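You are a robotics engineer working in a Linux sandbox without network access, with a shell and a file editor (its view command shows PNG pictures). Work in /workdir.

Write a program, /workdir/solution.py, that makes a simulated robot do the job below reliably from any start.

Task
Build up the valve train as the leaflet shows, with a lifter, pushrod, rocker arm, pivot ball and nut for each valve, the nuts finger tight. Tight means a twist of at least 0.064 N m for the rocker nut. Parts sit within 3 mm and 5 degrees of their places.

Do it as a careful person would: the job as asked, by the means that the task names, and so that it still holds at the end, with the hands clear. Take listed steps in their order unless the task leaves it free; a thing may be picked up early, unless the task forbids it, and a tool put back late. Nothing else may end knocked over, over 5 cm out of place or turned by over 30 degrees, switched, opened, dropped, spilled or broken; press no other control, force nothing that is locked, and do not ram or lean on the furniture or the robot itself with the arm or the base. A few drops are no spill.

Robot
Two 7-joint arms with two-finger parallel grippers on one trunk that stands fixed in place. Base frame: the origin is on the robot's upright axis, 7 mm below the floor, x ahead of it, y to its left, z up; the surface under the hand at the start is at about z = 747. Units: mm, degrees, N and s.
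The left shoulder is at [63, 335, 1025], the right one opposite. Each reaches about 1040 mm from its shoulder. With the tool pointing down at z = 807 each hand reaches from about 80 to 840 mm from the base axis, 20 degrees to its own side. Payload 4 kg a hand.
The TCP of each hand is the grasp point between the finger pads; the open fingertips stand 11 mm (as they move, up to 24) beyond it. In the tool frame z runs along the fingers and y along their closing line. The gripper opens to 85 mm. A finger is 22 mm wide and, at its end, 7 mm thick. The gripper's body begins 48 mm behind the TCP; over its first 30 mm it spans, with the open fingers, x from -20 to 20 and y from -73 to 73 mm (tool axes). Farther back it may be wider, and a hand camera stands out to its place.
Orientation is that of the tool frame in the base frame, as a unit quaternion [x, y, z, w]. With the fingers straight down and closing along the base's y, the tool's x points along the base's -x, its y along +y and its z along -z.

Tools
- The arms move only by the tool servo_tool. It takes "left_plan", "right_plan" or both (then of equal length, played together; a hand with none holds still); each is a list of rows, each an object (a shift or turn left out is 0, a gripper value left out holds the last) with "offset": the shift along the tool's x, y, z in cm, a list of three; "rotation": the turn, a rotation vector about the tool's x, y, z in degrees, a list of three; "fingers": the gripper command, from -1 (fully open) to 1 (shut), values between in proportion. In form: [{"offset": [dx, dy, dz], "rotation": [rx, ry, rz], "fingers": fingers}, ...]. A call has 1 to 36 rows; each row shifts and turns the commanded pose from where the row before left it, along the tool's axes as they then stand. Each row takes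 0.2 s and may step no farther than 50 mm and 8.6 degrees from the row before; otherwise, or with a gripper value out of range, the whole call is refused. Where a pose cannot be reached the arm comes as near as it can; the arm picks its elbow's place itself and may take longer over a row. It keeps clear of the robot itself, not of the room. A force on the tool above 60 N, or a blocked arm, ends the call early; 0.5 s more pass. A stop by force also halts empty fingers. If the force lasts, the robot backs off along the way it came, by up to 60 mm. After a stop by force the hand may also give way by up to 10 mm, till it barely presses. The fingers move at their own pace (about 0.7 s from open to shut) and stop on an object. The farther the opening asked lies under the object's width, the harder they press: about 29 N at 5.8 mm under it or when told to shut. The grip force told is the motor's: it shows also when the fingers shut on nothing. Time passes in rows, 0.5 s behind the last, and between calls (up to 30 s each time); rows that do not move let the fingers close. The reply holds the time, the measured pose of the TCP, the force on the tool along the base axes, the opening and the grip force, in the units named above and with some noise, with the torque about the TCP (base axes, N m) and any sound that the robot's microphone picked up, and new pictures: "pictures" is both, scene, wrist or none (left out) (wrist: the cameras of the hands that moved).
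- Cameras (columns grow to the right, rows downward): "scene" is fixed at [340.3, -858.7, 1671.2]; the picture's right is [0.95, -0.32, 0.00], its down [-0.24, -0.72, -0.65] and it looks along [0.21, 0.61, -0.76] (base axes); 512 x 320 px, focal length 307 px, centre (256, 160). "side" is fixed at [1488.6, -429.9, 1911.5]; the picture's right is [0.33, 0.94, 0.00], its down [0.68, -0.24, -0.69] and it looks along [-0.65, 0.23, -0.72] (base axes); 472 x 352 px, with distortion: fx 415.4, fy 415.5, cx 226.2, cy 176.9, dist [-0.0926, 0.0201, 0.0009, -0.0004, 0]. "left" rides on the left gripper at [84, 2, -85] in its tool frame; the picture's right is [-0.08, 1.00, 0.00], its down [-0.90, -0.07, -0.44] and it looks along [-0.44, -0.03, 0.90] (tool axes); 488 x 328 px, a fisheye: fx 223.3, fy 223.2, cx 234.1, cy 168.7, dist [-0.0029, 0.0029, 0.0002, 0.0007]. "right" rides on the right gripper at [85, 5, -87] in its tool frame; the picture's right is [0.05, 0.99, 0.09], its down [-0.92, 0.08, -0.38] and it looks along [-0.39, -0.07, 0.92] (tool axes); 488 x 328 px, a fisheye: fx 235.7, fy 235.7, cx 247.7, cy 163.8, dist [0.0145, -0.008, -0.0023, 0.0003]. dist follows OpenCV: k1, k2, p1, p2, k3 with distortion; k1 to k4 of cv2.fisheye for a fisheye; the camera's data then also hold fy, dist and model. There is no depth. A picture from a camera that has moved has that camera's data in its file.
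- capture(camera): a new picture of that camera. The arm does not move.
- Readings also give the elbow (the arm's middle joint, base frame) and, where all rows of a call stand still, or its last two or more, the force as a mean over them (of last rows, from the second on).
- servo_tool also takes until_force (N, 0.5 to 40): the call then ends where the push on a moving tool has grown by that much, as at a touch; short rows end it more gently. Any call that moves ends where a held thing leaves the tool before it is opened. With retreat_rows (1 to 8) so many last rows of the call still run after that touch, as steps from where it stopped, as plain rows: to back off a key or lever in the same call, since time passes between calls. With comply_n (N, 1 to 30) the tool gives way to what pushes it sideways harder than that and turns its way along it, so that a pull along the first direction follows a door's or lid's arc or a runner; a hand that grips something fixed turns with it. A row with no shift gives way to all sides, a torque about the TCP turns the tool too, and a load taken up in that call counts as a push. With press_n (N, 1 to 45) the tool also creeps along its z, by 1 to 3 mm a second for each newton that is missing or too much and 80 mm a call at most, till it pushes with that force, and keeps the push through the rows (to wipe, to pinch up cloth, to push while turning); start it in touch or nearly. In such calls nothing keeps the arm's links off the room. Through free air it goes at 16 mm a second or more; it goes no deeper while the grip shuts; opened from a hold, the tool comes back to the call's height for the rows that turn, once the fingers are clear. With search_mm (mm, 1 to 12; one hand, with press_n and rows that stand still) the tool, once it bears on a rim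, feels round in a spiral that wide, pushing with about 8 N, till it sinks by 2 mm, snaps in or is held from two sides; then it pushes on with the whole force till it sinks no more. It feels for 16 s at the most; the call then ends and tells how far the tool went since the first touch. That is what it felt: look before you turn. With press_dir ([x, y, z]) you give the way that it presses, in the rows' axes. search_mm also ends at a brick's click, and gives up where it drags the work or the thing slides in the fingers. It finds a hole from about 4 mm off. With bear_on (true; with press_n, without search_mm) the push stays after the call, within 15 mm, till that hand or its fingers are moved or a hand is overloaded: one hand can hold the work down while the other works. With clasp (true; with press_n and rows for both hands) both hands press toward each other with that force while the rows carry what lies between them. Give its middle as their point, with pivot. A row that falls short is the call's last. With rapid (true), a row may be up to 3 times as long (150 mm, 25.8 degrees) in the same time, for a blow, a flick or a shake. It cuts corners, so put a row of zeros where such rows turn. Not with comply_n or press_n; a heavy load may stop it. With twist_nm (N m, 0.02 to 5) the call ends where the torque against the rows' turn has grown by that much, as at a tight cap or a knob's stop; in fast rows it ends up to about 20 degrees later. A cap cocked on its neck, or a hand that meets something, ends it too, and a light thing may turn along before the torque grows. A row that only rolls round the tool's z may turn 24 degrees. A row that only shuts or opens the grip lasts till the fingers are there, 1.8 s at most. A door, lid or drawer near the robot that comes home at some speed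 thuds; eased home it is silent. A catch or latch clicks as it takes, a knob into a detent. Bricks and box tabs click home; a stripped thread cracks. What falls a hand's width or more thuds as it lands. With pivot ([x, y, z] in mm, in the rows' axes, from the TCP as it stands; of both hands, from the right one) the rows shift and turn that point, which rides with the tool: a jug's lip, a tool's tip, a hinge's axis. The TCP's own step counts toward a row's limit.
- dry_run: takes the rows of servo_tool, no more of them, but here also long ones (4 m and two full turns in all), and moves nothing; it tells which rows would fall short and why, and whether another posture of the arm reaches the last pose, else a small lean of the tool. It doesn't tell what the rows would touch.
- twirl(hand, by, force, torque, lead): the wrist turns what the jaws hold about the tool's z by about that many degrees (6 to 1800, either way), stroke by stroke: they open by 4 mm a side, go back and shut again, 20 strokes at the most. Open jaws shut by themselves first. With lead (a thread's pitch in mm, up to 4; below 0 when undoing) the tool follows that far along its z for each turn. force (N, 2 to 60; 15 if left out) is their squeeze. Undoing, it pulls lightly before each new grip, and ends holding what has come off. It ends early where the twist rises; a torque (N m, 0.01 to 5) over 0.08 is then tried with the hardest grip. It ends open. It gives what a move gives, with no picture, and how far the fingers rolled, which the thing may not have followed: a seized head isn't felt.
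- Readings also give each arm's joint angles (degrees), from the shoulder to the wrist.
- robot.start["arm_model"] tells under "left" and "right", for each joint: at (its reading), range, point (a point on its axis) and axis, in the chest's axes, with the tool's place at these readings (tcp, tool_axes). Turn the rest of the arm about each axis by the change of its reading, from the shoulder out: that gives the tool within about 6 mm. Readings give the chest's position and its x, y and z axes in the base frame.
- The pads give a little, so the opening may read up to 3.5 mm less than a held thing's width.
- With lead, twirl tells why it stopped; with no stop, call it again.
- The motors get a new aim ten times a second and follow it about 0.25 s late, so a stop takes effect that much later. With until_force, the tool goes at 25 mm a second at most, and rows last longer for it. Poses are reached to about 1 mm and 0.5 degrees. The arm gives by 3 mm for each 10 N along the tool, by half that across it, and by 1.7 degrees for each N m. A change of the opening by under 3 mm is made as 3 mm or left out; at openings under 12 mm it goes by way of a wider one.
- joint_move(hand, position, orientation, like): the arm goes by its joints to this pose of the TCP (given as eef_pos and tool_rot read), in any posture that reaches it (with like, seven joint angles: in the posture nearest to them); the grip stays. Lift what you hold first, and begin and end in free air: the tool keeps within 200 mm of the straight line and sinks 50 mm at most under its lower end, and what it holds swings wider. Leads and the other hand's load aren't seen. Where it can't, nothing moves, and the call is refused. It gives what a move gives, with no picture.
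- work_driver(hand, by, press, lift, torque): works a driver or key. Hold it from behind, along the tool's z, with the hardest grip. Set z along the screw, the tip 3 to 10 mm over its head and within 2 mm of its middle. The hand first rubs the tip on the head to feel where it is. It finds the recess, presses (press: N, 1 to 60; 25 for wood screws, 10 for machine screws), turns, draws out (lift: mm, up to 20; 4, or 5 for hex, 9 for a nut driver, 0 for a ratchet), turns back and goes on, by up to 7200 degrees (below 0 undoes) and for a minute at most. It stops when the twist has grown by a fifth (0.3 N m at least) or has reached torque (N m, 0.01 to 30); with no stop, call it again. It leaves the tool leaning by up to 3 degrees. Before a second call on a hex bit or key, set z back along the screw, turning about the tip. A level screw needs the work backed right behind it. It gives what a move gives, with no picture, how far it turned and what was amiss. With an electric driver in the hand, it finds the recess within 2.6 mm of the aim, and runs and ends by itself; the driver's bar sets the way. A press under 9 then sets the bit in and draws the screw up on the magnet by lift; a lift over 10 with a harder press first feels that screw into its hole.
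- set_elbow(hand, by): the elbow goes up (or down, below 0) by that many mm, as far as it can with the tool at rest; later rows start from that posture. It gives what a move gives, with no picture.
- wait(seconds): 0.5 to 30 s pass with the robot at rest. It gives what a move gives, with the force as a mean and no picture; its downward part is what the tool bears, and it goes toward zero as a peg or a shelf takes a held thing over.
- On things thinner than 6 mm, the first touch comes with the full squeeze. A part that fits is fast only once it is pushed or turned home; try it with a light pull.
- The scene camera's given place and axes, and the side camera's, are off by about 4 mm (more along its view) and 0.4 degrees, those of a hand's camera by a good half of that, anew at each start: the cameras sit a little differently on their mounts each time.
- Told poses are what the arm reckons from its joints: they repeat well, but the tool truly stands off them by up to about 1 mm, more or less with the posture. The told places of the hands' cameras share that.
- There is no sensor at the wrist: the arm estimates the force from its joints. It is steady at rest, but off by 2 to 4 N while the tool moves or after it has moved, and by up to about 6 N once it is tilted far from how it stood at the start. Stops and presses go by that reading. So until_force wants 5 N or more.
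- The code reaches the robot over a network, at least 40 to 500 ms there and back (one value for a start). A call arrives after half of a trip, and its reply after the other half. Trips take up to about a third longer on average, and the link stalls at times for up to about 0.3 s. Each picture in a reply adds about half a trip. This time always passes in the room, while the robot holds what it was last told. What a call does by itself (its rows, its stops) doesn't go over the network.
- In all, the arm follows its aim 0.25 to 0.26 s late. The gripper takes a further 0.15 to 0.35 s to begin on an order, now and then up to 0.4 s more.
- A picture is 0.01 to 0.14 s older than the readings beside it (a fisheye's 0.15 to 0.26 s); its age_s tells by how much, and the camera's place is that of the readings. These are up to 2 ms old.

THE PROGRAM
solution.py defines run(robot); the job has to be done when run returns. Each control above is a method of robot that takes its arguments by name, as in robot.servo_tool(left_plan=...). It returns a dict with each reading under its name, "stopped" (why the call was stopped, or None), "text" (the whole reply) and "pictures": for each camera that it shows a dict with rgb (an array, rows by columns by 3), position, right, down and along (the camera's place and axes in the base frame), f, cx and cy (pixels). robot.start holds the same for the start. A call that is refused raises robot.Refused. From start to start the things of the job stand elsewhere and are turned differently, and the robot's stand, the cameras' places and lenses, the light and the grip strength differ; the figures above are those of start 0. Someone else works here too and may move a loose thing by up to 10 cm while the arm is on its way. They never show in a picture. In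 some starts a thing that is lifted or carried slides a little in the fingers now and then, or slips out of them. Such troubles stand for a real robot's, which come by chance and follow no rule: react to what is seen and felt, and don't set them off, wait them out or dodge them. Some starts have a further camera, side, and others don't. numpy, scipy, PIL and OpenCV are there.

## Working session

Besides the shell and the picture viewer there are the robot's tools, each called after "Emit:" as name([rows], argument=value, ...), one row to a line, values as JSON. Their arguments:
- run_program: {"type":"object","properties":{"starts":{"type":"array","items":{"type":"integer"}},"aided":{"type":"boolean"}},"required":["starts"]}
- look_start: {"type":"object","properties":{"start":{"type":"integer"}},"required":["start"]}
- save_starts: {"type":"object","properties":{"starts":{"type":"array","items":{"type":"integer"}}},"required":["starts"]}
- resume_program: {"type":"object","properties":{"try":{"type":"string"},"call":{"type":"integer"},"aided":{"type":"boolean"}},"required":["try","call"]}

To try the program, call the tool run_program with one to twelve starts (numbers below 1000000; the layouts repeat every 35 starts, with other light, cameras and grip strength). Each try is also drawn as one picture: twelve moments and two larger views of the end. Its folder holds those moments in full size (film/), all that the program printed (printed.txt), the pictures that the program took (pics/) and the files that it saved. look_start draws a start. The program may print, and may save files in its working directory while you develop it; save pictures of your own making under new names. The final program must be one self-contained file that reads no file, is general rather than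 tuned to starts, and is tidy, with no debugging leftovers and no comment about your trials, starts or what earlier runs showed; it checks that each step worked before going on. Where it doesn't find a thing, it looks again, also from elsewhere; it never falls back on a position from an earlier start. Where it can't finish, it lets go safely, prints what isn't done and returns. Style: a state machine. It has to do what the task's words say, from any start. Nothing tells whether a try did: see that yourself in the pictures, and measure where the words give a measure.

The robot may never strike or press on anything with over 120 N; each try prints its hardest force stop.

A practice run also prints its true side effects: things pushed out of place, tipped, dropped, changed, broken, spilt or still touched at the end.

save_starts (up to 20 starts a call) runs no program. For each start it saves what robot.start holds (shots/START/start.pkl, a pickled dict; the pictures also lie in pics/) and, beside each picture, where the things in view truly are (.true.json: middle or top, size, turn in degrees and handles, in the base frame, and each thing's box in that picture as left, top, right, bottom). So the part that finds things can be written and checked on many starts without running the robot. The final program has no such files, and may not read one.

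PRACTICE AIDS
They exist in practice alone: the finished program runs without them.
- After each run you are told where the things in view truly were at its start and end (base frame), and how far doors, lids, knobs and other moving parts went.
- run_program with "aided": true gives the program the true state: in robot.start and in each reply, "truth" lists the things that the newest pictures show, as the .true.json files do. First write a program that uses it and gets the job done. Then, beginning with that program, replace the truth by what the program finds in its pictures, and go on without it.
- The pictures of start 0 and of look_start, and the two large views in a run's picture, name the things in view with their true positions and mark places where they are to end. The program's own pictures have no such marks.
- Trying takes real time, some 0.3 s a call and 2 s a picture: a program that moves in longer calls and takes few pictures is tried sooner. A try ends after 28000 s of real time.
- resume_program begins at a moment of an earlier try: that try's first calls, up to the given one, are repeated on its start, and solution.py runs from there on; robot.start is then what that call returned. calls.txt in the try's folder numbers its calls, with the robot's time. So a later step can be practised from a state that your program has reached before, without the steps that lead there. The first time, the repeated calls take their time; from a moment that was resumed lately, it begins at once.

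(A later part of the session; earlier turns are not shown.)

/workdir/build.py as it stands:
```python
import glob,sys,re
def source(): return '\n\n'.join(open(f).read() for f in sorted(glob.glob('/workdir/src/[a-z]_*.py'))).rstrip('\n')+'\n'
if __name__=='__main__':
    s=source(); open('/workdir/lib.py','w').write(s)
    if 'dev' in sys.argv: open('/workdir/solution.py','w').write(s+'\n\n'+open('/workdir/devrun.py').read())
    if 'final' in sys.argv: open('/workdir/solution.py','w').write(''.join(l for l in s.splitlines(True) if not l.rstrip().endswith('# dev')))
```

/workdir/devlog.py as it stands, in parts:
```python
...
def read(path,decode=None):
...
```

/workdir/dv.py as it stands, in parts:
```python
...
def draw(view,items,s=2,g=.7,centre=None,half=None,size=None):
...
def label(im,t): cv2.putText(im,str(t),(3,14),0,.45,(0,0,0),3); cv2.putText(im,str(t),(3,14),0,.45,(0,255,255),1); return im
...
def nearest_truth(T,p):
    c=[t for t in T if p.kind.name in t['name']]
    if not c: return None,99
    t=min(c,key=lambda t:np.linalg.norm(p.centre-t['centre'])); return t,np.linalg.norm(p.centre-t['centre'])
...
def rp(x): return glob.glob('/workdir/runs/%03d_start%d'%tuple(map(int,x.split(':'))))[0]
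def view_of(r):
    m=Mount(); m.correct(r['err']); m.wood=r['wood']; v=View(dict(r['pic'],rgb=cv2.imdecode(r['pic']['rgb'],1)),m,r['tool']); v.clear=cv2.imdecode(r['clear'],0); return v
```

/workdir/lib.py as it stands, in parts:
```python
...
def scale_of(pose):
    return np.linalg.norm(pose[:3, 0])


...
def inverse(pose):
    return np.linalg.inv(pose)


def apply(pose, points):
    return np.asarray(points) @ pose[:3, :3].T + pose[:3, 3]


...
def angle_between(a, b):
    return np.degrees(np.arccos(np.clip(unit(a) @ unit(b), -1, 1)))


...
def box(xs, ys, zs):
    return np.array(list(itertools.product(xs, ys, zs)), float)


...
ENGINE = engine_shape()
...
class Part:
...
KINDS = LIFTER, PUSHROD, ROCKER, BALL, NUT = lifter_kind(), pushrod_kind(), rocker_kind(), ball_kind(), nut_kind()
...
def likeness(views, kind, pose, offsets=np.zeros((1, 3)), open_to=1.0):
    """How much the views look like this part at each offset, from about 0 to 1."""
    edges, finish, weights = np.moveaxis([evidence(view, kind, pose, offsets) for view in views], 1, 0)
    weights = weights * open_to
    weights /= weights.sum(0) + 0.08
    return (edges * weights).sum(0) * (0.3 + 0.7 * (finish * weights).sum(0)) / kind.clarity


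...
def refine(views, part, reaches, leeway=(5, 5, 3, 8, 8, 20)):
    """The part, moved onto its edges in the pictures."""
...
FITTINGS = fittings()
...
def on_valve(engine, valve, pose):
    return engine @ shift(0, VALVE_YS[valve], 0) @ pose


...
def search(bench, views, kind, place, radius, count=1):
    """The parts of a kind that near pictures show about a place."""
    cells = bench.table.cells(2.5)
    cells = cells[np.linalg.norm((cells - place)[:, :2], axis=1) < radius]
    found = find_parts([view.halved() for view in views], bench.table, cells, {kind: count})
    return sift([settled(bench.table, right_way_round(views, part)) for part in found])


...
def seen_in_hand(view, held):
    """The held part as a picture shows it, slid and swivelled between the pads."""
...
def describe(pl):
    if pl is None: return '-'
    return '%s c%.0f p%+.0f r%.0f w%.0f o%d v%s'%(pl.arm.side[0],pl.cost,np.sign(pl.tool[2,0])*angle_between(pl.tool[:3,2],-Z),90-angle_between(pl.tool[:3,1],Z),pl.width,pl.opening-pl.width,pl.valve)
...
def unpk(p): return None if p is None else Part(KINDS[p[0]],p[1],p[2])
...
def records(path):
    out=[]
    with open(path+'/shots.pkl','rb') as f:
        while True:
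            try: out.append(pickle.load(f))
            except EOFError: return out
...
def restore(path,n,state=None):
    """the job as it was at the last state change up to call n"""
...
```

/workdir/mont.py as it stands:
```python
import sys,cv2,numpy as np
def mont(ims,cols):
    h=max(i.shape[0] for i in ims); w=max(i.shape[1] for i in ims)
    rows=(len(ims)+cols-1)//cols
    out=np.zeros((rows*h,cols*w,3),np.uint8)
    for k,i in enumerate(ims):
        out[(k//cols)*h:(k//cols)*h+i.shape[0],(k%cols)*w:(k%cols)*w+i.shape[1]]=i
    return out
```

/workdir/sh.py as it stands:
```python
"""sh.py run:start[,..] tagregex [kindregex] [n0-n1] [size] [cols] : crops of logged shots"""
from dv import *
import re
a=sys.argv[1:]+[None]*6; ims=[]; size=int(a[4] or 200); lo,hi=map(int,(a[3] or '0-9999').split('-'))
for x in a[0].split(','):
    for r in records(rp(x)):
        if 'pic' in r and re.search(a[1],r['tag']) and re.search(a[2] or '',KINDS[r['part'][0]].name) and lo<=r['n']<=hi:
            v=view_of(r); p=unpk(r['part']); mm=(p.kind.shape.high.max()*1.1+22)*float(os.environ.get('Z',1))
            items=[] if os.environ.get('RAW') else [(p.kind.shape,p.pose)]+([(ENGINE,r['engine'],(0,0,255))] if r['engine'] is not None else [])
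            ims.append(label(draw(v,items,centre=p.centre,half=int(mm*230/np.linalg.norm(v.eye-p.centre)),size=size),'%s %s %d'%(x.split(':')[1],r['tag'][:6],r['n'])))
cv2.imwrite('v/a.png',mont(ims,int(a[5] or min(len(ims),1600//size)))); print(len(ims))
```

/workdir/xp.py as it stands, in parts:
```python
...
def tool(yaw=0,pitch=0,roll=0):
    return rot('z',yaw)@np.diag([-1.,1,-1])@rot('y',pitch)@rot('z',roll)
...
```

View /workdir/v/a.png

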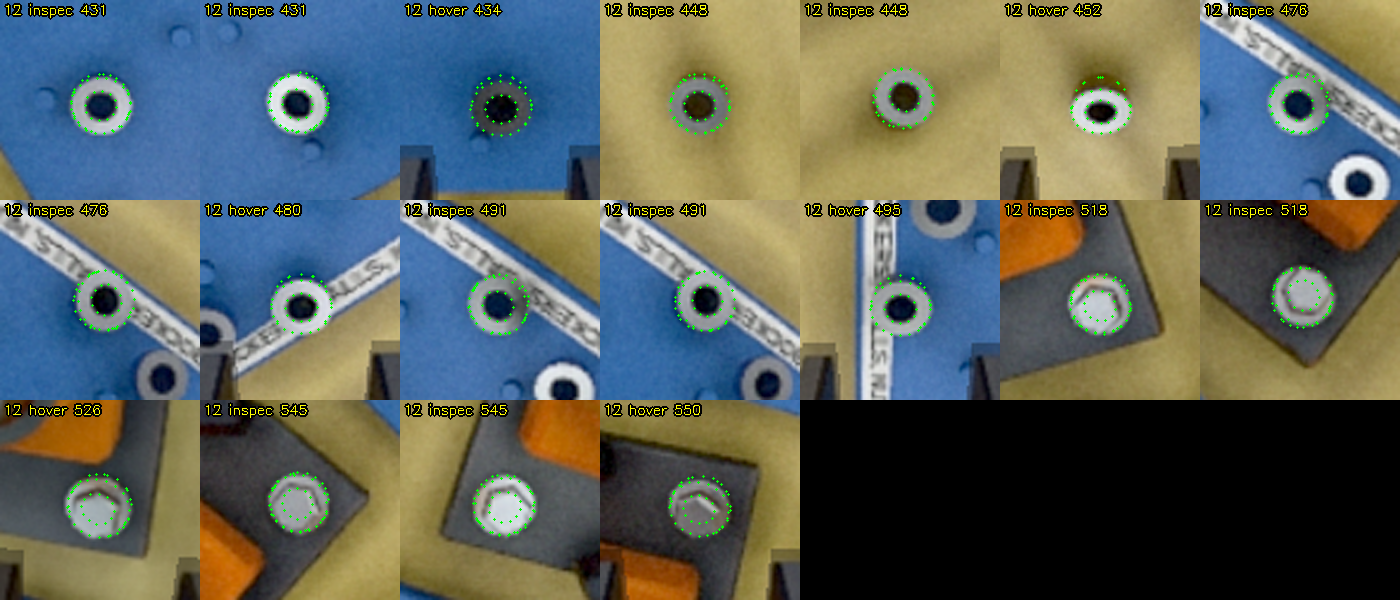

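```bash
cd /workdir && ls runs/017_start12 runs/017_start12/film | head -40; Z=3 python sh.py 17:7 'inspect|hover' nut 660-690 300 4; head -c 600 runs/017_start12/printed.txt
```

```text
runs/017_start12:
calls.txt
film
film.png
log.pkl
out.txt
pics
printed.txt
shots.pkl
solution.py

runs/017_start12/film:
00_0s.png
01_43s.png
02_94s.png
03_140s.png
04_224s.png
05_345s.png
06_439s.png
07_604s.png
08_830s.png
09_1026s.png
10_1202s.png
11_1361s.png
6
```

View /workdir/v/a.png

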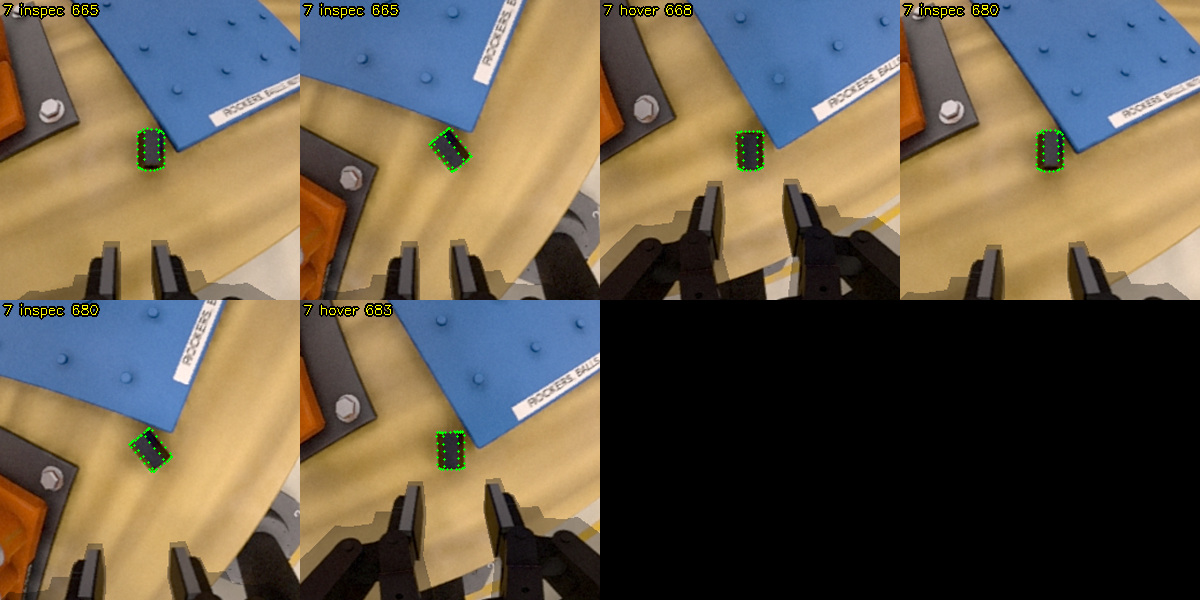

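```bash
cd /workdir && cat > t18.py <<'E'
from dv import *
ims=[]
for x,n in(('17:7',665),('17:7',668),('17:12',476),('17:4',170)):
    job,st,L=restore(rp(x),n); r=[r for r in records(rp(x)) if 'pic' in r and r['n']==n][0]; v=view_of(r)
    it=[(s,p) for s,p in job.bench.table.trays]+[(ENGINE,job.bench.engine,(0,0,255))]
    if job.plan: it.append((box((-11,11),(-job.plan.opening/2-6.5,-job.plan.opening/2,job.plan.opening/2,job.plan.opening/2+6.5),(24,)),job.plan.tool,(255,0,255)))
    ims.append(draw(v,it,s=1.6))
    print(x,scale_of(job.bench.engine),describe(job.plan))
cv2.imwrite('v/a.png',mont(ims,2))
E
python t18.py
```

```text
17:7 1.0534057031238624 l c42 p+15 r-0 w20 o16 v0
17:7 1.0534057031238624 l c42 p+15 r-0 w20 o16 v0
17:12 0.9908546891572921 r c2 p+0 r0 w19 o15 v2
17:4 1.0210218319935422 l c1 p+0 r-0 w8 o15 v1
```

View /workdir/v/a.png

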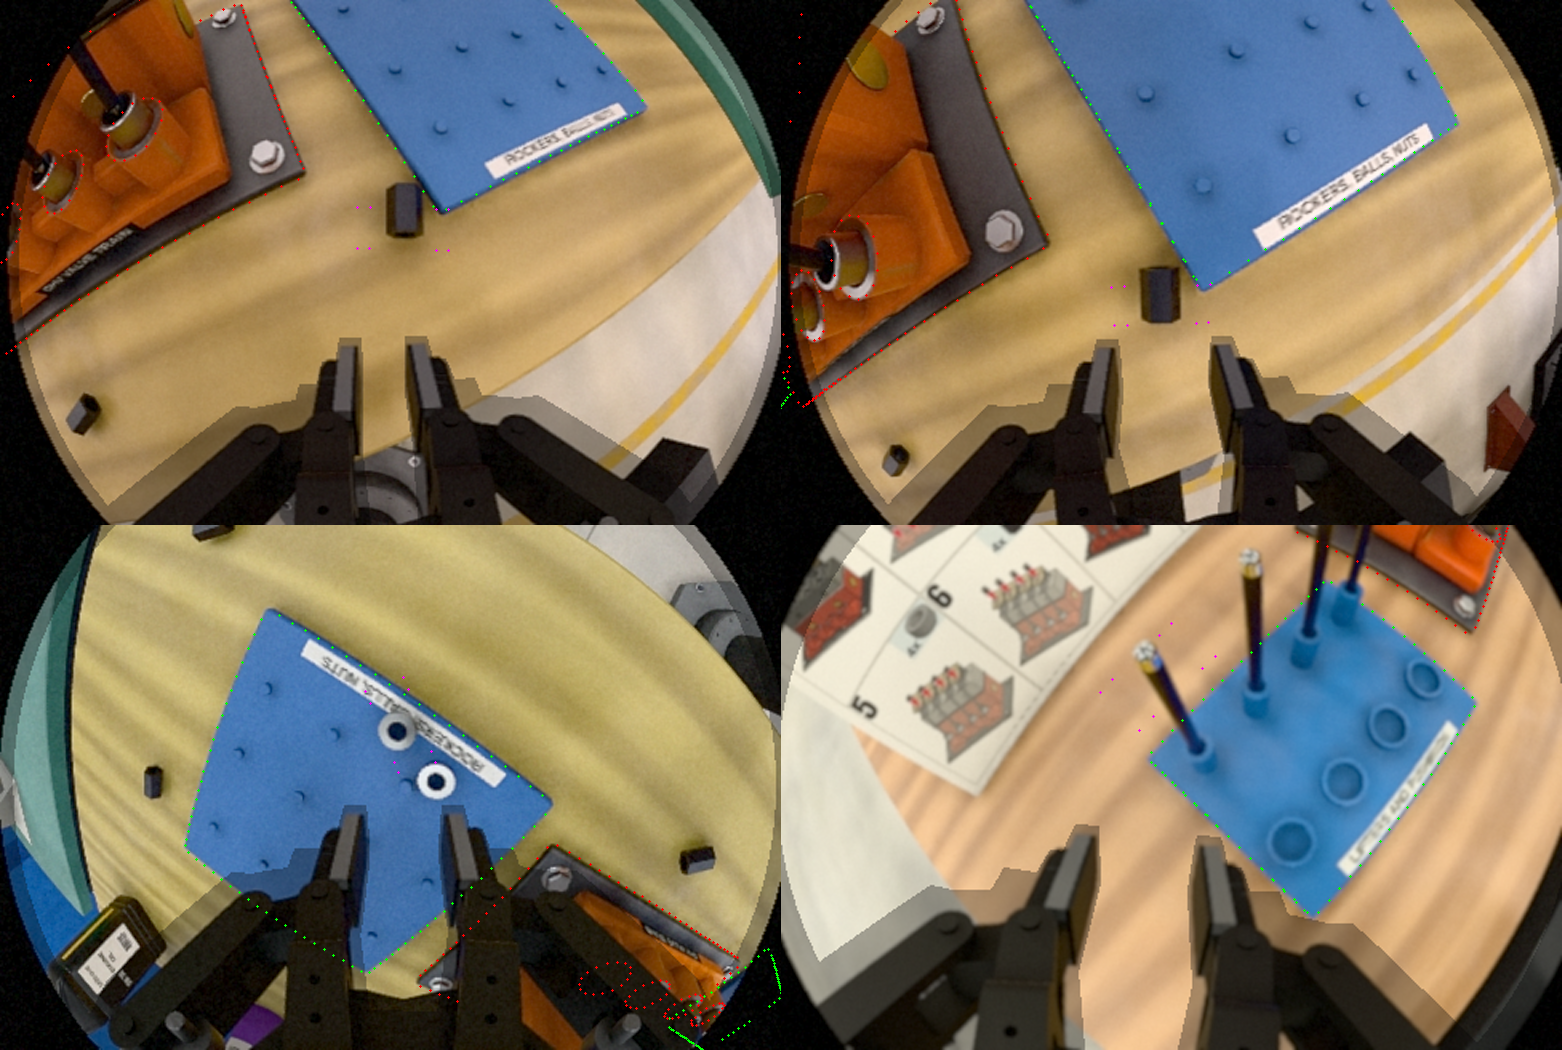

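```bash
cd /workdir && cat devlog.py; python - <<'E'
import devlog
L=devlog.read('runs/017_start7/log.pkl',0)
for i in (621,645,len(L)-1):
    t=L[i][2].get('truth'); print(i,None if t is None else len(t))
    if t:
        for x in t:
            if 'nut' in x['name'] or 'ball' in x['name']: print(x)
E
```

```text
"""dev wrapper: logs every reply"""
import pickle,sys,time,cv2,numpy as np,traceback
class Logged:
    def __init__(s,r,old=None):
        s.r=r; s.start=r.start; s.Refused=r.Refused; s.f=open('log.pkl','wb'); s.n=0; s.t=r.start['time_s']
        if old is None: s.put('start',{},r.start)
        else:
            for e in old: pickle.dump(e,s.f)
            s.n=len(old)-1
    def put(s,name,args,rep):
        rep=dict(rep); s.t=rep.get('time_s',s.t)
        rep['pictures']={k:dict(p,rgb=cv2.imencode('.png',np.ascontiguousarray(p['rgb']))[1]) for k,p in rep.get('pictures',{}).items()}
        pickle.dump((name,args,rep,time.time()),s.f); s.f.flush()
    def __getattr__(s,name):
        def f(**a):
            s.n+=1
            try: rep=getattr(s.r,name)(**a)
            except s.Refused as e: s.put(name,a,{'refused':str(e)}); raise
            s.put(name,a,rep); return rep
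        return f
def read(path,decode=None):
    out=[]
    with open(path,'rb') as f:
        while True:
            try: e=pickle.load(f)
            except EOFError: break
            if decode is None or len(out)<decode:
                for p in e[2].get('pictures',{}).values(): p['rgb']=cv2.imdecode(p['rgb'],1)
            out.append(e)
    return out
621 16
{'name': 'pivot ball', 'centre': [626.0, -134.0, 969.0], 'size': [21.0, 21.0, 12.0], 'yaw': -33.0, 'tilt': 1, 'foot_top_z': [963.0, 975.0]}
{'name': 'pivot ball', 'centre': [617.0, -195.0, 969.0], 'size': [21.0, 21.0, 12.0], 'yaw': 67.0, 'tilt': 1, 'foot_top_z': [963.0, 975.0]}
{'name': 'pivot ball', 'centre': [611.0, -250.0, 969.0], 'size': [21.0, 21.0, 12.0], 'yaw': 4.0, 'tilt': 1, 'foot_top_z': [963.0, 975.0]}
{'name': 'pivot ball', 'centre': [632.0, -79.0, 969.0], 'size': [21.0, 21.0, 12.0], 'yaw': 115.0, 'tilt': 1, 'foot_top_z': [963.0, 975.0]}
645 16
{'name': 'pivot ball', 'centre': [626.0, -134.0, 969.0], 'size': [21.0, 21.0, 12.0], 'yaw': -33.0, 'tilt': 1, 'foot_top_z': [963.0, 975.0]}
{'name': 'pivot ball', 'centre': [617.0, -195.0, 969.0], 'size': [21.0, 21.0, 12.0], 'yaw': 67.0, 'tilt': 1, 'foot_top_z': [963.0, 975.0]}
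{'name': 'pivot ball', 'centre': [611.0, -250.0, 969.0], 'size': [21.0, 21.0, 12.0], 'yaw': 4.0, 'tilt': 1, 'foot_top_z': [963.0, 975.0]}
{'name': 'pivot ball', 'centre': [632.0, -79.0, 969.0], 'size': [21.0, 21.0, 12.0], 'yaw': 115.0, 'tilt': 1, 'foot_top_z': [963.0, 975.0]}
723 16
{'name': 'pivot ball', 'centre': [626.0, -134.0, 969.0], 'size': [21.0, 21.0, 12.0], 'yaw': -33.0, 'tilt': 1, 'foot_top_z': [963.0, 975.0]}
{'name': 'pivot ball', 'centre': [617.0, -195.0, 969.0], 'size': [21.0, 21.0, 12.0], 'yaw': 67.0, 'tilt': 1, 'foot_top_z': [963.0, 975.0]}
{'name': 'pivot ball', 'centre': [611.0, -250.0, 969.0], 'size': [21.0, 21.0, 12.0], 'yaw': 4.0, 'tilt': 1, 'foot_top_z': [963.0, 975.0]}
{'name': 'pivot ball', 'centre': [632.0, -80.0, 969.0], 'size': [21.0, 21.0, 12.0], 'yaw': 115.0, 'tilt': 1, 'foot_top_z': [963.0, 975.0]}
```

```bash
cd /workdir && python sh.py 17:7 'seated' '' 0-999 200 6
```

```text
17
```

View /workdir/v/a.png

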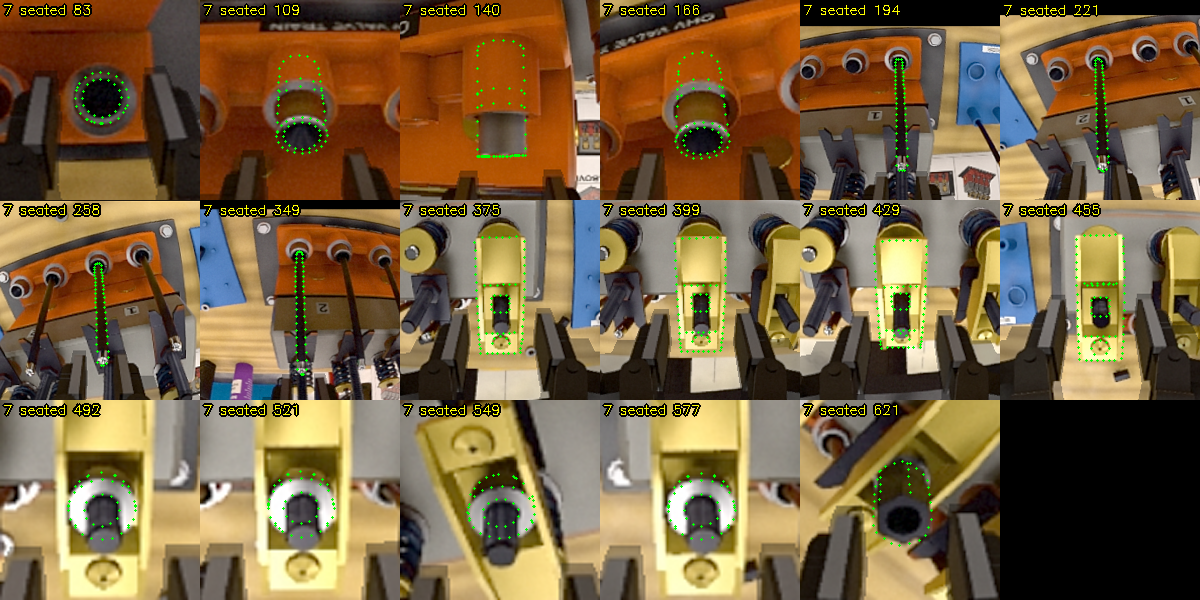

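```bash
cd /workdir && cat > t19.py <<'E'
from dv import *
out={}
for x in sys.argv[1].split(','):
    R=records(rp(x))
    for r in R:
        if r['tag']=='seated':
            s=next((q for q in R if q['tag']=='state' and q['n']>=r['n']),None)
            if s is None: continue
            v=view_of(r); k=r['part'][0]; K=KINDS[k]; E=s['engine']; v.screens=[(ENGINE,E)]
            for val in range(4):
                P=on_valve(E,val,FITTINGS[K].seat); own=np.allclose(P,r['part'][1])
                sc=refine([v],Part(K,P),(3,2),(1,1,1,1,1,3 if K is not NUT else 20)).score
                out.setdefault((K.name,'own' if own else 'other' if (k,val) in s['fitted'] else 'absent'),[]).append(sc)
for k in sorted(out): print(k,np.sort(out[k]))
E
python t19.py 17:7,17:12,17:4,17:25
```

```text
('lifter', 'absent') [-0.11 -0.09 -0.07 -0.06 -0.06 -0.04 -0.03 -0.02 -0.02 -0.01 -0.    0.02  0.03  0.03  0.04  0.04  0.05  0.06  0.07  0.07  0.09  0.14  0.18  0.28]
('lifter', 'other') [0.31 0.38 0.4  0.4  0.43 0.49 0.64 0.7  0.74 0.77 0.98 0.98 0.98 1.   1.   1.09 1.1  1.1  1.14 1.14 1.16 1.17 1.23 1.24]
('lifter', 'own') [0.58 0.59 0.62 0.62 0.63 0.69 0.85 0.86 0.9  0.95 0.96 1.01 1.01 1.02 1.06 1.12]
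('nut', 'absent') [-0.01  0.    0.2 ]
('nut', 'own') [1.19]
('pivot ball', 'absent') [-0.    0.01  0.02  0.02  0.02  0.03  0.03  0.04  0.04  0.05  0.07  0.07]
('pivot ball', 'other') [0.31 0.35 0.6  0.62 0.62 0.68 0.75 0.76 0.82]
('pivot ball', 'own') [0.68 0.73 0.77 0.93 0.98 0.99 1.02]
('pushrod', 'absent') [-0.07 -0.07 -0.07 -0.04 -0.04 -0.03 -0.02 -0.02 -0.02 -0.01  0.01  0.01  0.01  0.01  0.02  0.02  0.03  0.03  0.03  0.03  0.09  0.1   0.1 ]
('pushrod', 'other') [0.06 0.27 0.57 0.65 0.78 0.8  0.81 0.85 0.85 0.96 1.01 1.02 1.03 1.04 1.05 1.07]
('pushrod', 'own') [0.22 0.28 0.3  0.71 0.75 0.81 0.84 0.9  0.94 0.95 0.96 0.98 1.08]
('rocker arm', 'absent') [-0.14 -0.06 -0.06 -0.05 -0.05 -0.04 -0.01  0.01  0.02  0.03  0.04  0.11]
('rocker arm', 'other') [1.01 1.11 1.16 1.21 1.22 1.24 1.26 1.26 1.32 1.32 1.34 1.35]
('rocker arm', 'own') [1.1  1.2  1.26 1.33 1.34 1.45 1.48 1.51]
```

```bash
cd /workdir && cat > t20.py <<'E'
"""in-hand estimates against the truth"""
from dv import *
import re
def cases(xs,pat=''):
  for x in xs.split(','):
    R=records(rp(x)); L=devlog.read(rp(x)+'/log.pkl',0)
    for r in R:
        if r['tag']=='over seat':
            s=[q for q in R if q['tag']=='state' and q['n']<=r['n']][-1]; held=unpk(s['held']); v=view_of(r)
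            if not re.search(pat,held.kind.name): continue
            v.screens=[(ENGINE,s['engine'])]
            t,d=nearest_truth(L[r['n']][2].get('truth',[]),Part(held.kind,v.tool@held.pose))
            yield x,r['n'],v,held,(apply(inverse(v.tool),t['centre']) if d<30 else np.full(3,np.nan)),t
if __name__=='__main__':
  np.set_printoptions(precision=1,floatmode='fixed',sign='+')
  for x,n,v,held,c,t in sorted(cases(sys.argv[1],(sys.argv+[''])[2]),key=lambda c:c[3].kind.name):
    e=seen_in_hand(v,held); tl=lambda p:angle_between((v.tool@p.pose)[:3,2],Z)
    a,b=c-held.centre,c-e.centre
    if max(abs(a[0]),abs(b[0]),abs(a[2]),abs(b[2]))>float((sys.argv+[0,0])[3]) or np.isnan(a[0]):
      print(x,n,held.kind.name[:3],'null',a,'%.2f'%likeness([v],held.kind,v.tool@held.pose)[0],'est',b,'%.2f'%e.score,'tilt %s %.0f %.0f'%(t and t.get('tilt',0),tl(held),tl(e)))
E
python t20.py 17:7,17:12,17:4,17:25
```

```text
17:7 76 lif null [+0.7 -0.2 +0.7] 1.61 est [+0.2 -0.2 +0.7] 1.67 tilt 1 0 0
17:7 104 lif null [-0.8 +0.6 -0.2] 0.70 est [+0.1 +0.6 -0.4] 0.79 tilt 1 0 2
17:7 133 lif null [+0.0 -0.3 +1.5] 0.63 est [+0.6 -0.3 +1.5] 0.68 tilt 1 0 0
17:7 160 lif null [-0.8 +0.2 +0.1] 0.78 est [+0.8 +0.2 -1.5] 0.83 tilt 1 0 0
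17:12 79 lif null [-0.1 -0.4 +1.0] 0.74 est [+1.2 -0.4 +0.9] 0.83 tilt 1 0 2
17:12 105 lif null [-0.1 -0.3 +1.0] 0.65 est [+0.5 -0.3 +0.9] 0.72 tilt 1 0 2
17:12 131 lif null [-0.1 +0.2 +0.8] 0.74 est [+0.9 +0.2 +0.5] 0.84 tilt 0 0 4
17:12 158 lif null [+0.7 -0.5 +1.1] 0.72 est [+1.7 -0.5 +0.9] 0.91 tilt 0 0 4
17:4 79 lif null [+0.7 -0.1 -1.1] 0.76 est [+1.0 -0.1 -1.1] 0.74 tilt 0 0 0
17:4 106 lif null [+0.7 -0.4 -1.2] 0.86 est [+0.6 -0.4 -1.3] 0.96 tilt 0 0 2
17:4 131 lif null [+1.0 -0.5 -1.4] 0.76 est [+1.3 -0.5 -1.4] 0.75 tilt 0 0 0
17:4 156 lif null [+0.1 -0.2 -1.4] 0.60 est [+1.3 -0.2 -1.4] 0.79 tilt 0 0 0
17:25 76 lif null [-0.2 -0.6 -0.8] 0.79 est [-0.3 -0.6 -0.9] 0.91 tilt 0 0 2
17:25 102 lif null [-0.0 -0.1 -0.2] 0.71 est [+0.9 -0.1 -0.3] 0.83 tilt 0 0 4
17:25 130 lif null [-0.9 +0.0 -0.6] 0.74 est [-0.7 +0.0 -0.6] 0.82 tilt 0 0 2
17:25 155 lif null [-1.3 +0.5 -0.8] 0.65 est [-0.0 +0.5 -0.8] 0.83 tilt 1 0 4
17:7 600 nut null [+nan +nan +nan] 0.65 est [+nan +nan +nan] 0.89 tilt None 0 6
17:7 645 nut null [+nan +nan +nan] 0.81 est [+nan +nan +nan] 0.99 tilt None 0 4
17:7 488 piv null [+0.7 -0.4 -0.6] 0.91 est [+0.8 -0.4 -0.5] 0.88 tilt 0 0 0
17:7 516 piv null [+0.1 -0.4 -1.0] 1.02 est [-0.7 -0.4 +0.5] 1.01 tilt 0 0 0
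17:7 543 piv null [+0.4 +0.5 +0.6] 0.46 est [-3.3 +0.5 +3.6] 0.84 tilt 0 0 2
17:7 572 piv null [-0.4 -0.2 -0.9] 1.01 est [-0.8 -0.2 +0.7] 0.96 tilt 0 0 0
17:12 418 piv null [+0.5 -0.1 +1.2] -0.10 est [-1.6 -0.1 +1.2] 0.63 tilt 0 0 0
17:12 464 piv null [-0.9 +0.1 +1.3] 0.73 est [-2.0 +0.1 +2.7] 1.03 tilt 0 0 4
17:12 507 piv null [+0.1 +0.4 +0.3] 0.90 est [+0.3 +0.4 +0.3] 0.88 tilt 0 0 0
17:7 188 pus null [-3.1 +0.0 +1.6] 0.35 est [-1.0 +0.0 -1.6] 1.15 tilt 4 4 1
17:7 215 pus null [-0.6 +0.6 -0.3] 0.78 est [+3.0 +0.6 -0.9] 1.24 tilt 4 4 3
17:7 252 pus null [-1.3 +0.6 -0.3] 0.82 est [+0.3 +0.6 -0.4] 1.07 tilt 3 4 4
17:7 343 pus null [+0.8 +0.2 -1.8] 0.77 est [+3.2 +0.2 +0.9] 1.24 tilt 5 4 8
17:12 188 pus null [+0.0 +0.0 -0.6] 1.06 est [+0.7 +0.0 -0.6] 1.06 tilt 3 4 4
17:12 217 pus null [-0.6 -0.5 +0.4] 0.74 est [+0.6 -0.5 +0.0] 1.04 tilt 3 4 3
17:12 248 pus null [+0.5 -0.9 +0.7] 1.02 est [+2.2 -0.9 +0.2] 1.12 tilt 4 4 3
17:12 275 pus null [+0.3 -0.1 +0.3] 1.07 est [+0.6 -0.1 +0.4] 1.12 tilt 4 4 4
17:4 185 pus null [+3.7 -0.7 -0.7] 0.69 est [+1.0 -0.7 -0.7] 0.88 tilt 5 4 5
17:4 214 pus null [+2.8 -0.3 -1.5] 0.52 est [+0.9 -0.3 -3.0] 0.94 tilt 4 4 5
17:4 251 pus null [+2.9 -0.1 -0.8] 0.44 est [-0.2 -0.1 -0.9] 0.76 tilt 5 4 5
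17:4 280 pus null [+3.6 -0.8 -1.4] 0.73 est [-0.4 -0.8 +0.0] 0.94 tilt 5 4 6
17:25 184 pus null [-1.6 -0.2 -0.7] 0.59 est [-1.3 -0.2 -3.8] 0.89 tilt 4 4 4
17:25 219 pus null [-0.5 +0.3 -0.2] 0.65 est [-3.6 +0.3 -1.9] 1.02 tilt 4 4 2
17:25 256 pus null [-4.7 +0.2 +0.4] 0.21 est [-11.2  +0.2  +0.6] 0.82 tilt 4 4 5
17:25 286 pus null [+3.4 -0.2 -1.2] 0.27 est [-3.0 -0.2 -1.4] 1.02 tilt 4 4 3
17:7 370 roc null [+0.6 -0.8 +0.2] 1.27 est [+0.2 -0.8 -0.1] 1.41 tilt 0 0 4
17:7 394 roc null [+0.8 -0.6 -0.6] 1.36 est [+0.4 -0.6 -0.6] 1.40 tilt 0 0 0
17:7 424 roc null [-2.1 +0.3 -0.6] 0.61 est [-0.1 +0.3 -0.3] 1.21 tilt 9 0 4
17:7 450 roc null [-1.3 -0.4 +1.2] 1.19 est [-0.5 -0.4 +1.2] 1.23 tilt 1 0 0
17:12 302 roc null [-0.6 +0.3 +1.8] 1.08 est [-1.4 +0.3 +1.8] 1.24 tilt 5 0 0
17:12 330 roc null [-0.5 +0.3 +1.3] 1.14 est [-0.8 +0.3 +1.1] 1.22 tilt 1 0 4
17:12 361 roc null [+0.6 +0.2 +2.0] 0.73 est [-1.1 +0.2 +0.5] 1.00 tilt 1 0 0
17:12 391 roc null [-0.9 +0.2 +0.4] 1.40 est [-0.5 +0.2 +0.3] 1.48 tilt 1 0 0
```

```bash
cd /workdir && cat > t21.py <<'E'
from t20 import *
ims=[]
for x,n,v,held,c,t in cases(sys.argv[1],'push'):
    e=seen_in_hand(v,held); foot=lambda p:max(apply(p.pose,[70.4*Z,-70.4*Z]),key=lambda q:q[2])
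    f=foot(held); true=f+(c-held.centre)*(2.1,0,0)
    ims.append(label(draw(v,[([f+6*Y,f-6*Y],v.tool),([foot(e)+8*Y,foot(e)-8*Y],v.tool,(0,0,255)),([true+10*Y,true-10*Y],v.tool,(255,255,0))],centre=apply(v.tool,f-15*Z),half=30,size=260),'%s %d'%(x,n)))
cv2.imwrite('v/a.png',mont(ims,6))
E
python t21.py 17:7,17:12,17:4,17:25
```

```text
(no output)
```

View /workdir/v/a.png

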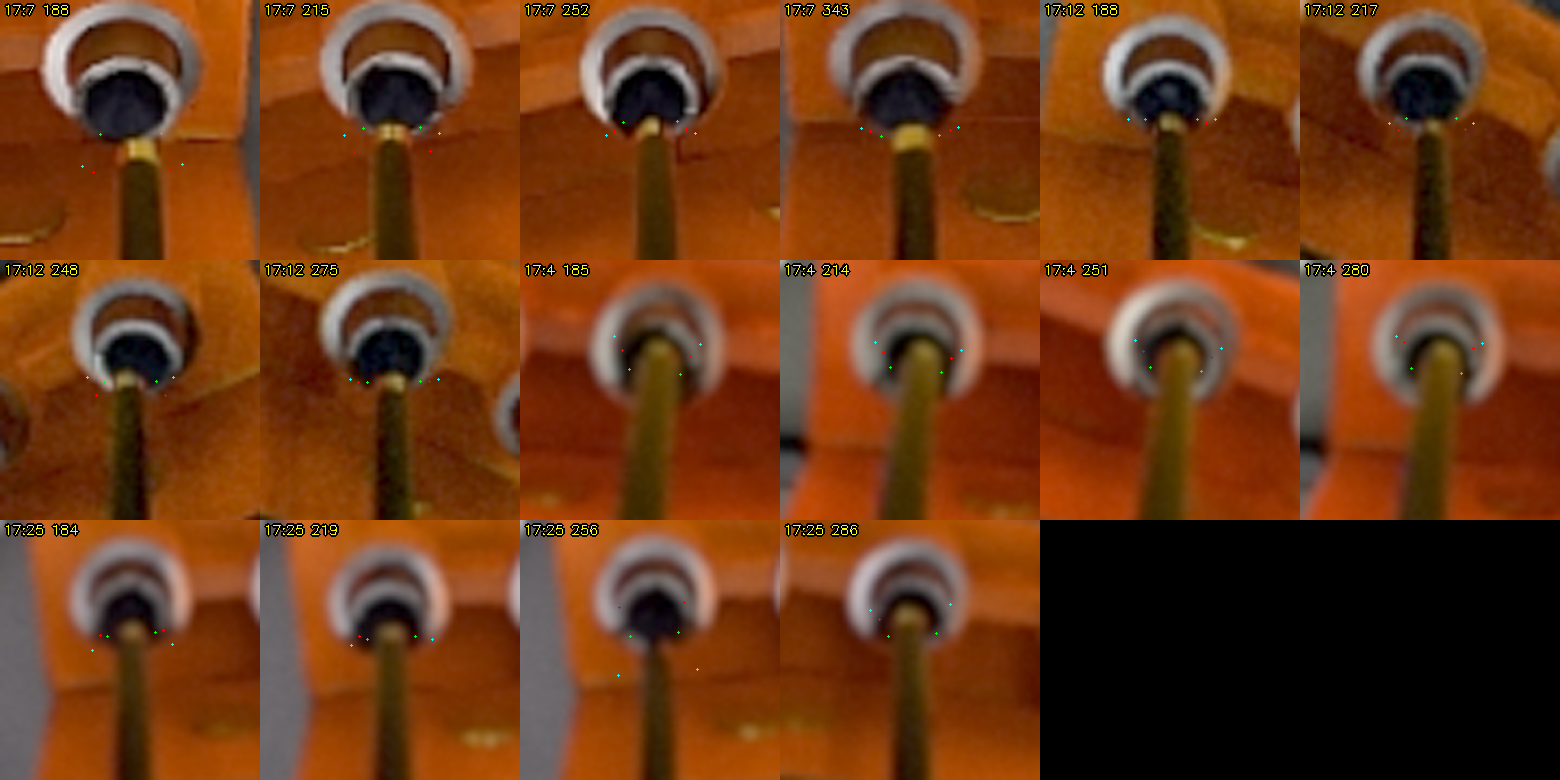

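```bash
cd /workdir && cat ed.py; head -c 1500 layouts.txt; echo; cat t16.py
```

```text
def sub(path,*pairs):
    path='/workdir/'+path; s=open(path).read()
    for a,b in zip(pairs[::2],pairs[1::2]):
        assert s.count(a)==1,(s.count(a),a)
        s=s.replace(a,b)
    open(path,'w').write(s)
def between(path,a,b,new):
    path='/workdir/'+path; s=open(path).read(); i=s.index(a); j=len(s) if b is None else s.index(b,i+1)
    open(path,'w').write(s[:i]+new+s[j:])
0 4 cams
   hydrauli [21, 21, 50] (613,186,782 y-143 t0) (486,-66,772 y-49 t0) (680,291,772 y44 t0) (546,312,772 y-84 t0)
   pivot ba [19, 19, 11] (438,-351,753 y163 t0) (481,-587,753 y-159 t0) (705,-620,753 y98 t0) (805,-181,753 y-176 t0)
   pressed  [26, 77, 18] (465,-449,757 y-131 t3) (425,-227,756 y-39 t0) (622,-608,756 y-109 t0) (835,-436,756 y-11 t0)
   pushrod [8, 8, 139] (677,194,827 y-115 t1) (656,149,827 y-115 t1) (635,104,827 y-115 t1) (614,59,827 y-115 t1)
1 4 cams
   hydrauli [21, 21, 49] (359,43,763 y-109 t0) (588,-12,763 y50 t0) (562,260,763 y-176 t0) (532,192,763 y-70 t0)
   pivot ba [19, 19, 11] (552,-87,752 y-130 t0) (276,-375,744 y-15 t0) (344,-205,744 y-101 t0) (397,-235,752 y-158 t0)
   pressed  [26, 76, 18] (604,-505,748 y-163 t0) (458,-546,748 y-23 t0) (254,-227,748 y-169 t0) (471,-256,755 y81 t0)
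   pushrod [8, 7, 137] (459,307,817 y-84 t1) (464,258,817 y-84 t1) (469,210,817 y-84 t1) (474,161,817 y-84 t1)
2 4 cams
   hydrauli [20, 20, 47] (467,201,764 y-45 t0) (387,320,755 y-12 t0) (634,195,755 y-101 t0) (426,-26,755 y-48 t0)
   pivot ba [18, 18, 10] (616,-234,739 y-58 t38) (538,-323,746 y-133 t0) (845,-345,736 y-40 t0) (804,-448,736 y-138 t0)
   pressed  [24, 72, 17] (627,37,747 y-86 t0) (632,-547,740 y-176 t0) (737,-93,740 y-168 t0) (675,-409,749 y1 t0)
   pushrod [8, 7, 132] (568,254,806 y-101 t1) (559,208,806 y-101 t1) (550,161,806 y-101 t1) (541,115,806 y-101 t1)
3 4 cams
   hydrauli [20, 20, 47] (372,99,765 y-160 t0) (467,-26,763 y-175 t0) (376,-
from dv import *
from multiprocessing import Pool
def one(i):
    cv2.setNumThreads(1); V,b,arms=bench_of(i); t=time.time(); out=[]; ims=[]
    for k in KINDS:
        for p in [q for q in b.loose if q.kind is k]:
            t1=time.time(); pl=[direct_plan(b,a,p,[1,2,0,3]) for a in arms]
            c=min([x.cost for x in pl if x],default=99)
            if c>55 or len(sys.argv)==2:
                st=[shifting_plan(b,a,p) for a in arms]
                out.append('%d %s %s s%.2f tilt%d | %s | %s | %.1fs'%(i,k.name[:3],apply(inverse(b.engine),p.centre).round(),p.score,angle_between(p.pose[:3,2],Z),' ; '.join(describe(x) for x in pl),' ; '.join(describe(x) for x in st),time.time()-t1))
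                if not any(st): ims.append(label(crop(V,p,size=200,mm=60,over=False),'%d %s'%(i,k.name[:3])))
        b.loose=[q for q in b.loose if q.kind is not k]
        for v in range(4): b.fitted[k,v]=Part(k,on_valve(b.engine,v,FITTINGS[k].seat),1)
    return '\n'.join(out+['   (%d: %.0fs)'%(i,time.time()-t)]),ims
R=Pool(2).map(one,list(map(int,sys.argv[1:])) or sorted(SURV)); print('\n'.join(r[0] for r in R))
ims=sum((r[1] for r in R),[])
if ims: cv2.imwrite('v/a.png',mont(ims,8))
```

```bash
cd /workdir && grep pushrod layouts.txt | grep -o "t[0-9]*)" | sort | uniq -c; grep hydraul layouts.txt | grep -o "t[0-9]*)" | sort | uniq -c | tr '\n' ' '; echo; grep pressed layouts.txt | grep -o "t[0-9]*)" | sort | uniq -c| tr '\n' ' '; echo;  grep pivot layouts.txt | grep -o "t[0-9]*)" | sort | uniq -c| tr '\n' ' '; echo; awk '/cams/{s=$1} /pushrod/ && /t([2-9]|[0-9][0-9])\)/{print s,$0}' layouts.txt
```

```text
    140 t1)
      1 t3)
      2 t5)
      1 t7)
    143 t0)       1 t90) 
    123 t0)       2 t14)       2 t15)       1 t16)       2 t19)       1 t2)       2 t20)       1 t21)       2 t23)       2 t3)       1 t4)       2 t5)       3 t6) 
    131 t0)       1 t38)       4 t57)       2 t90) 
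8    pushrod [8, 8, 144] (489,178,815 y-76 t1) (491,126,815 y-78 t3) (515,79,815 y-76 t1) (528,29,815 y-76 t1)
16    pushrod [8, 8, 144] (559,146,827 y-81 t1) (567,95,827 y-81 t1) (575,44,827 y-81 t1) (590,-13,827 y-141 t5)
34    pushrod [9, 8, 151] (514,280,822 y-155 t5) (521,219,822 y-93 t1) (508,165,822 y-103 t7) (515,111,822 y-93 t1)
```

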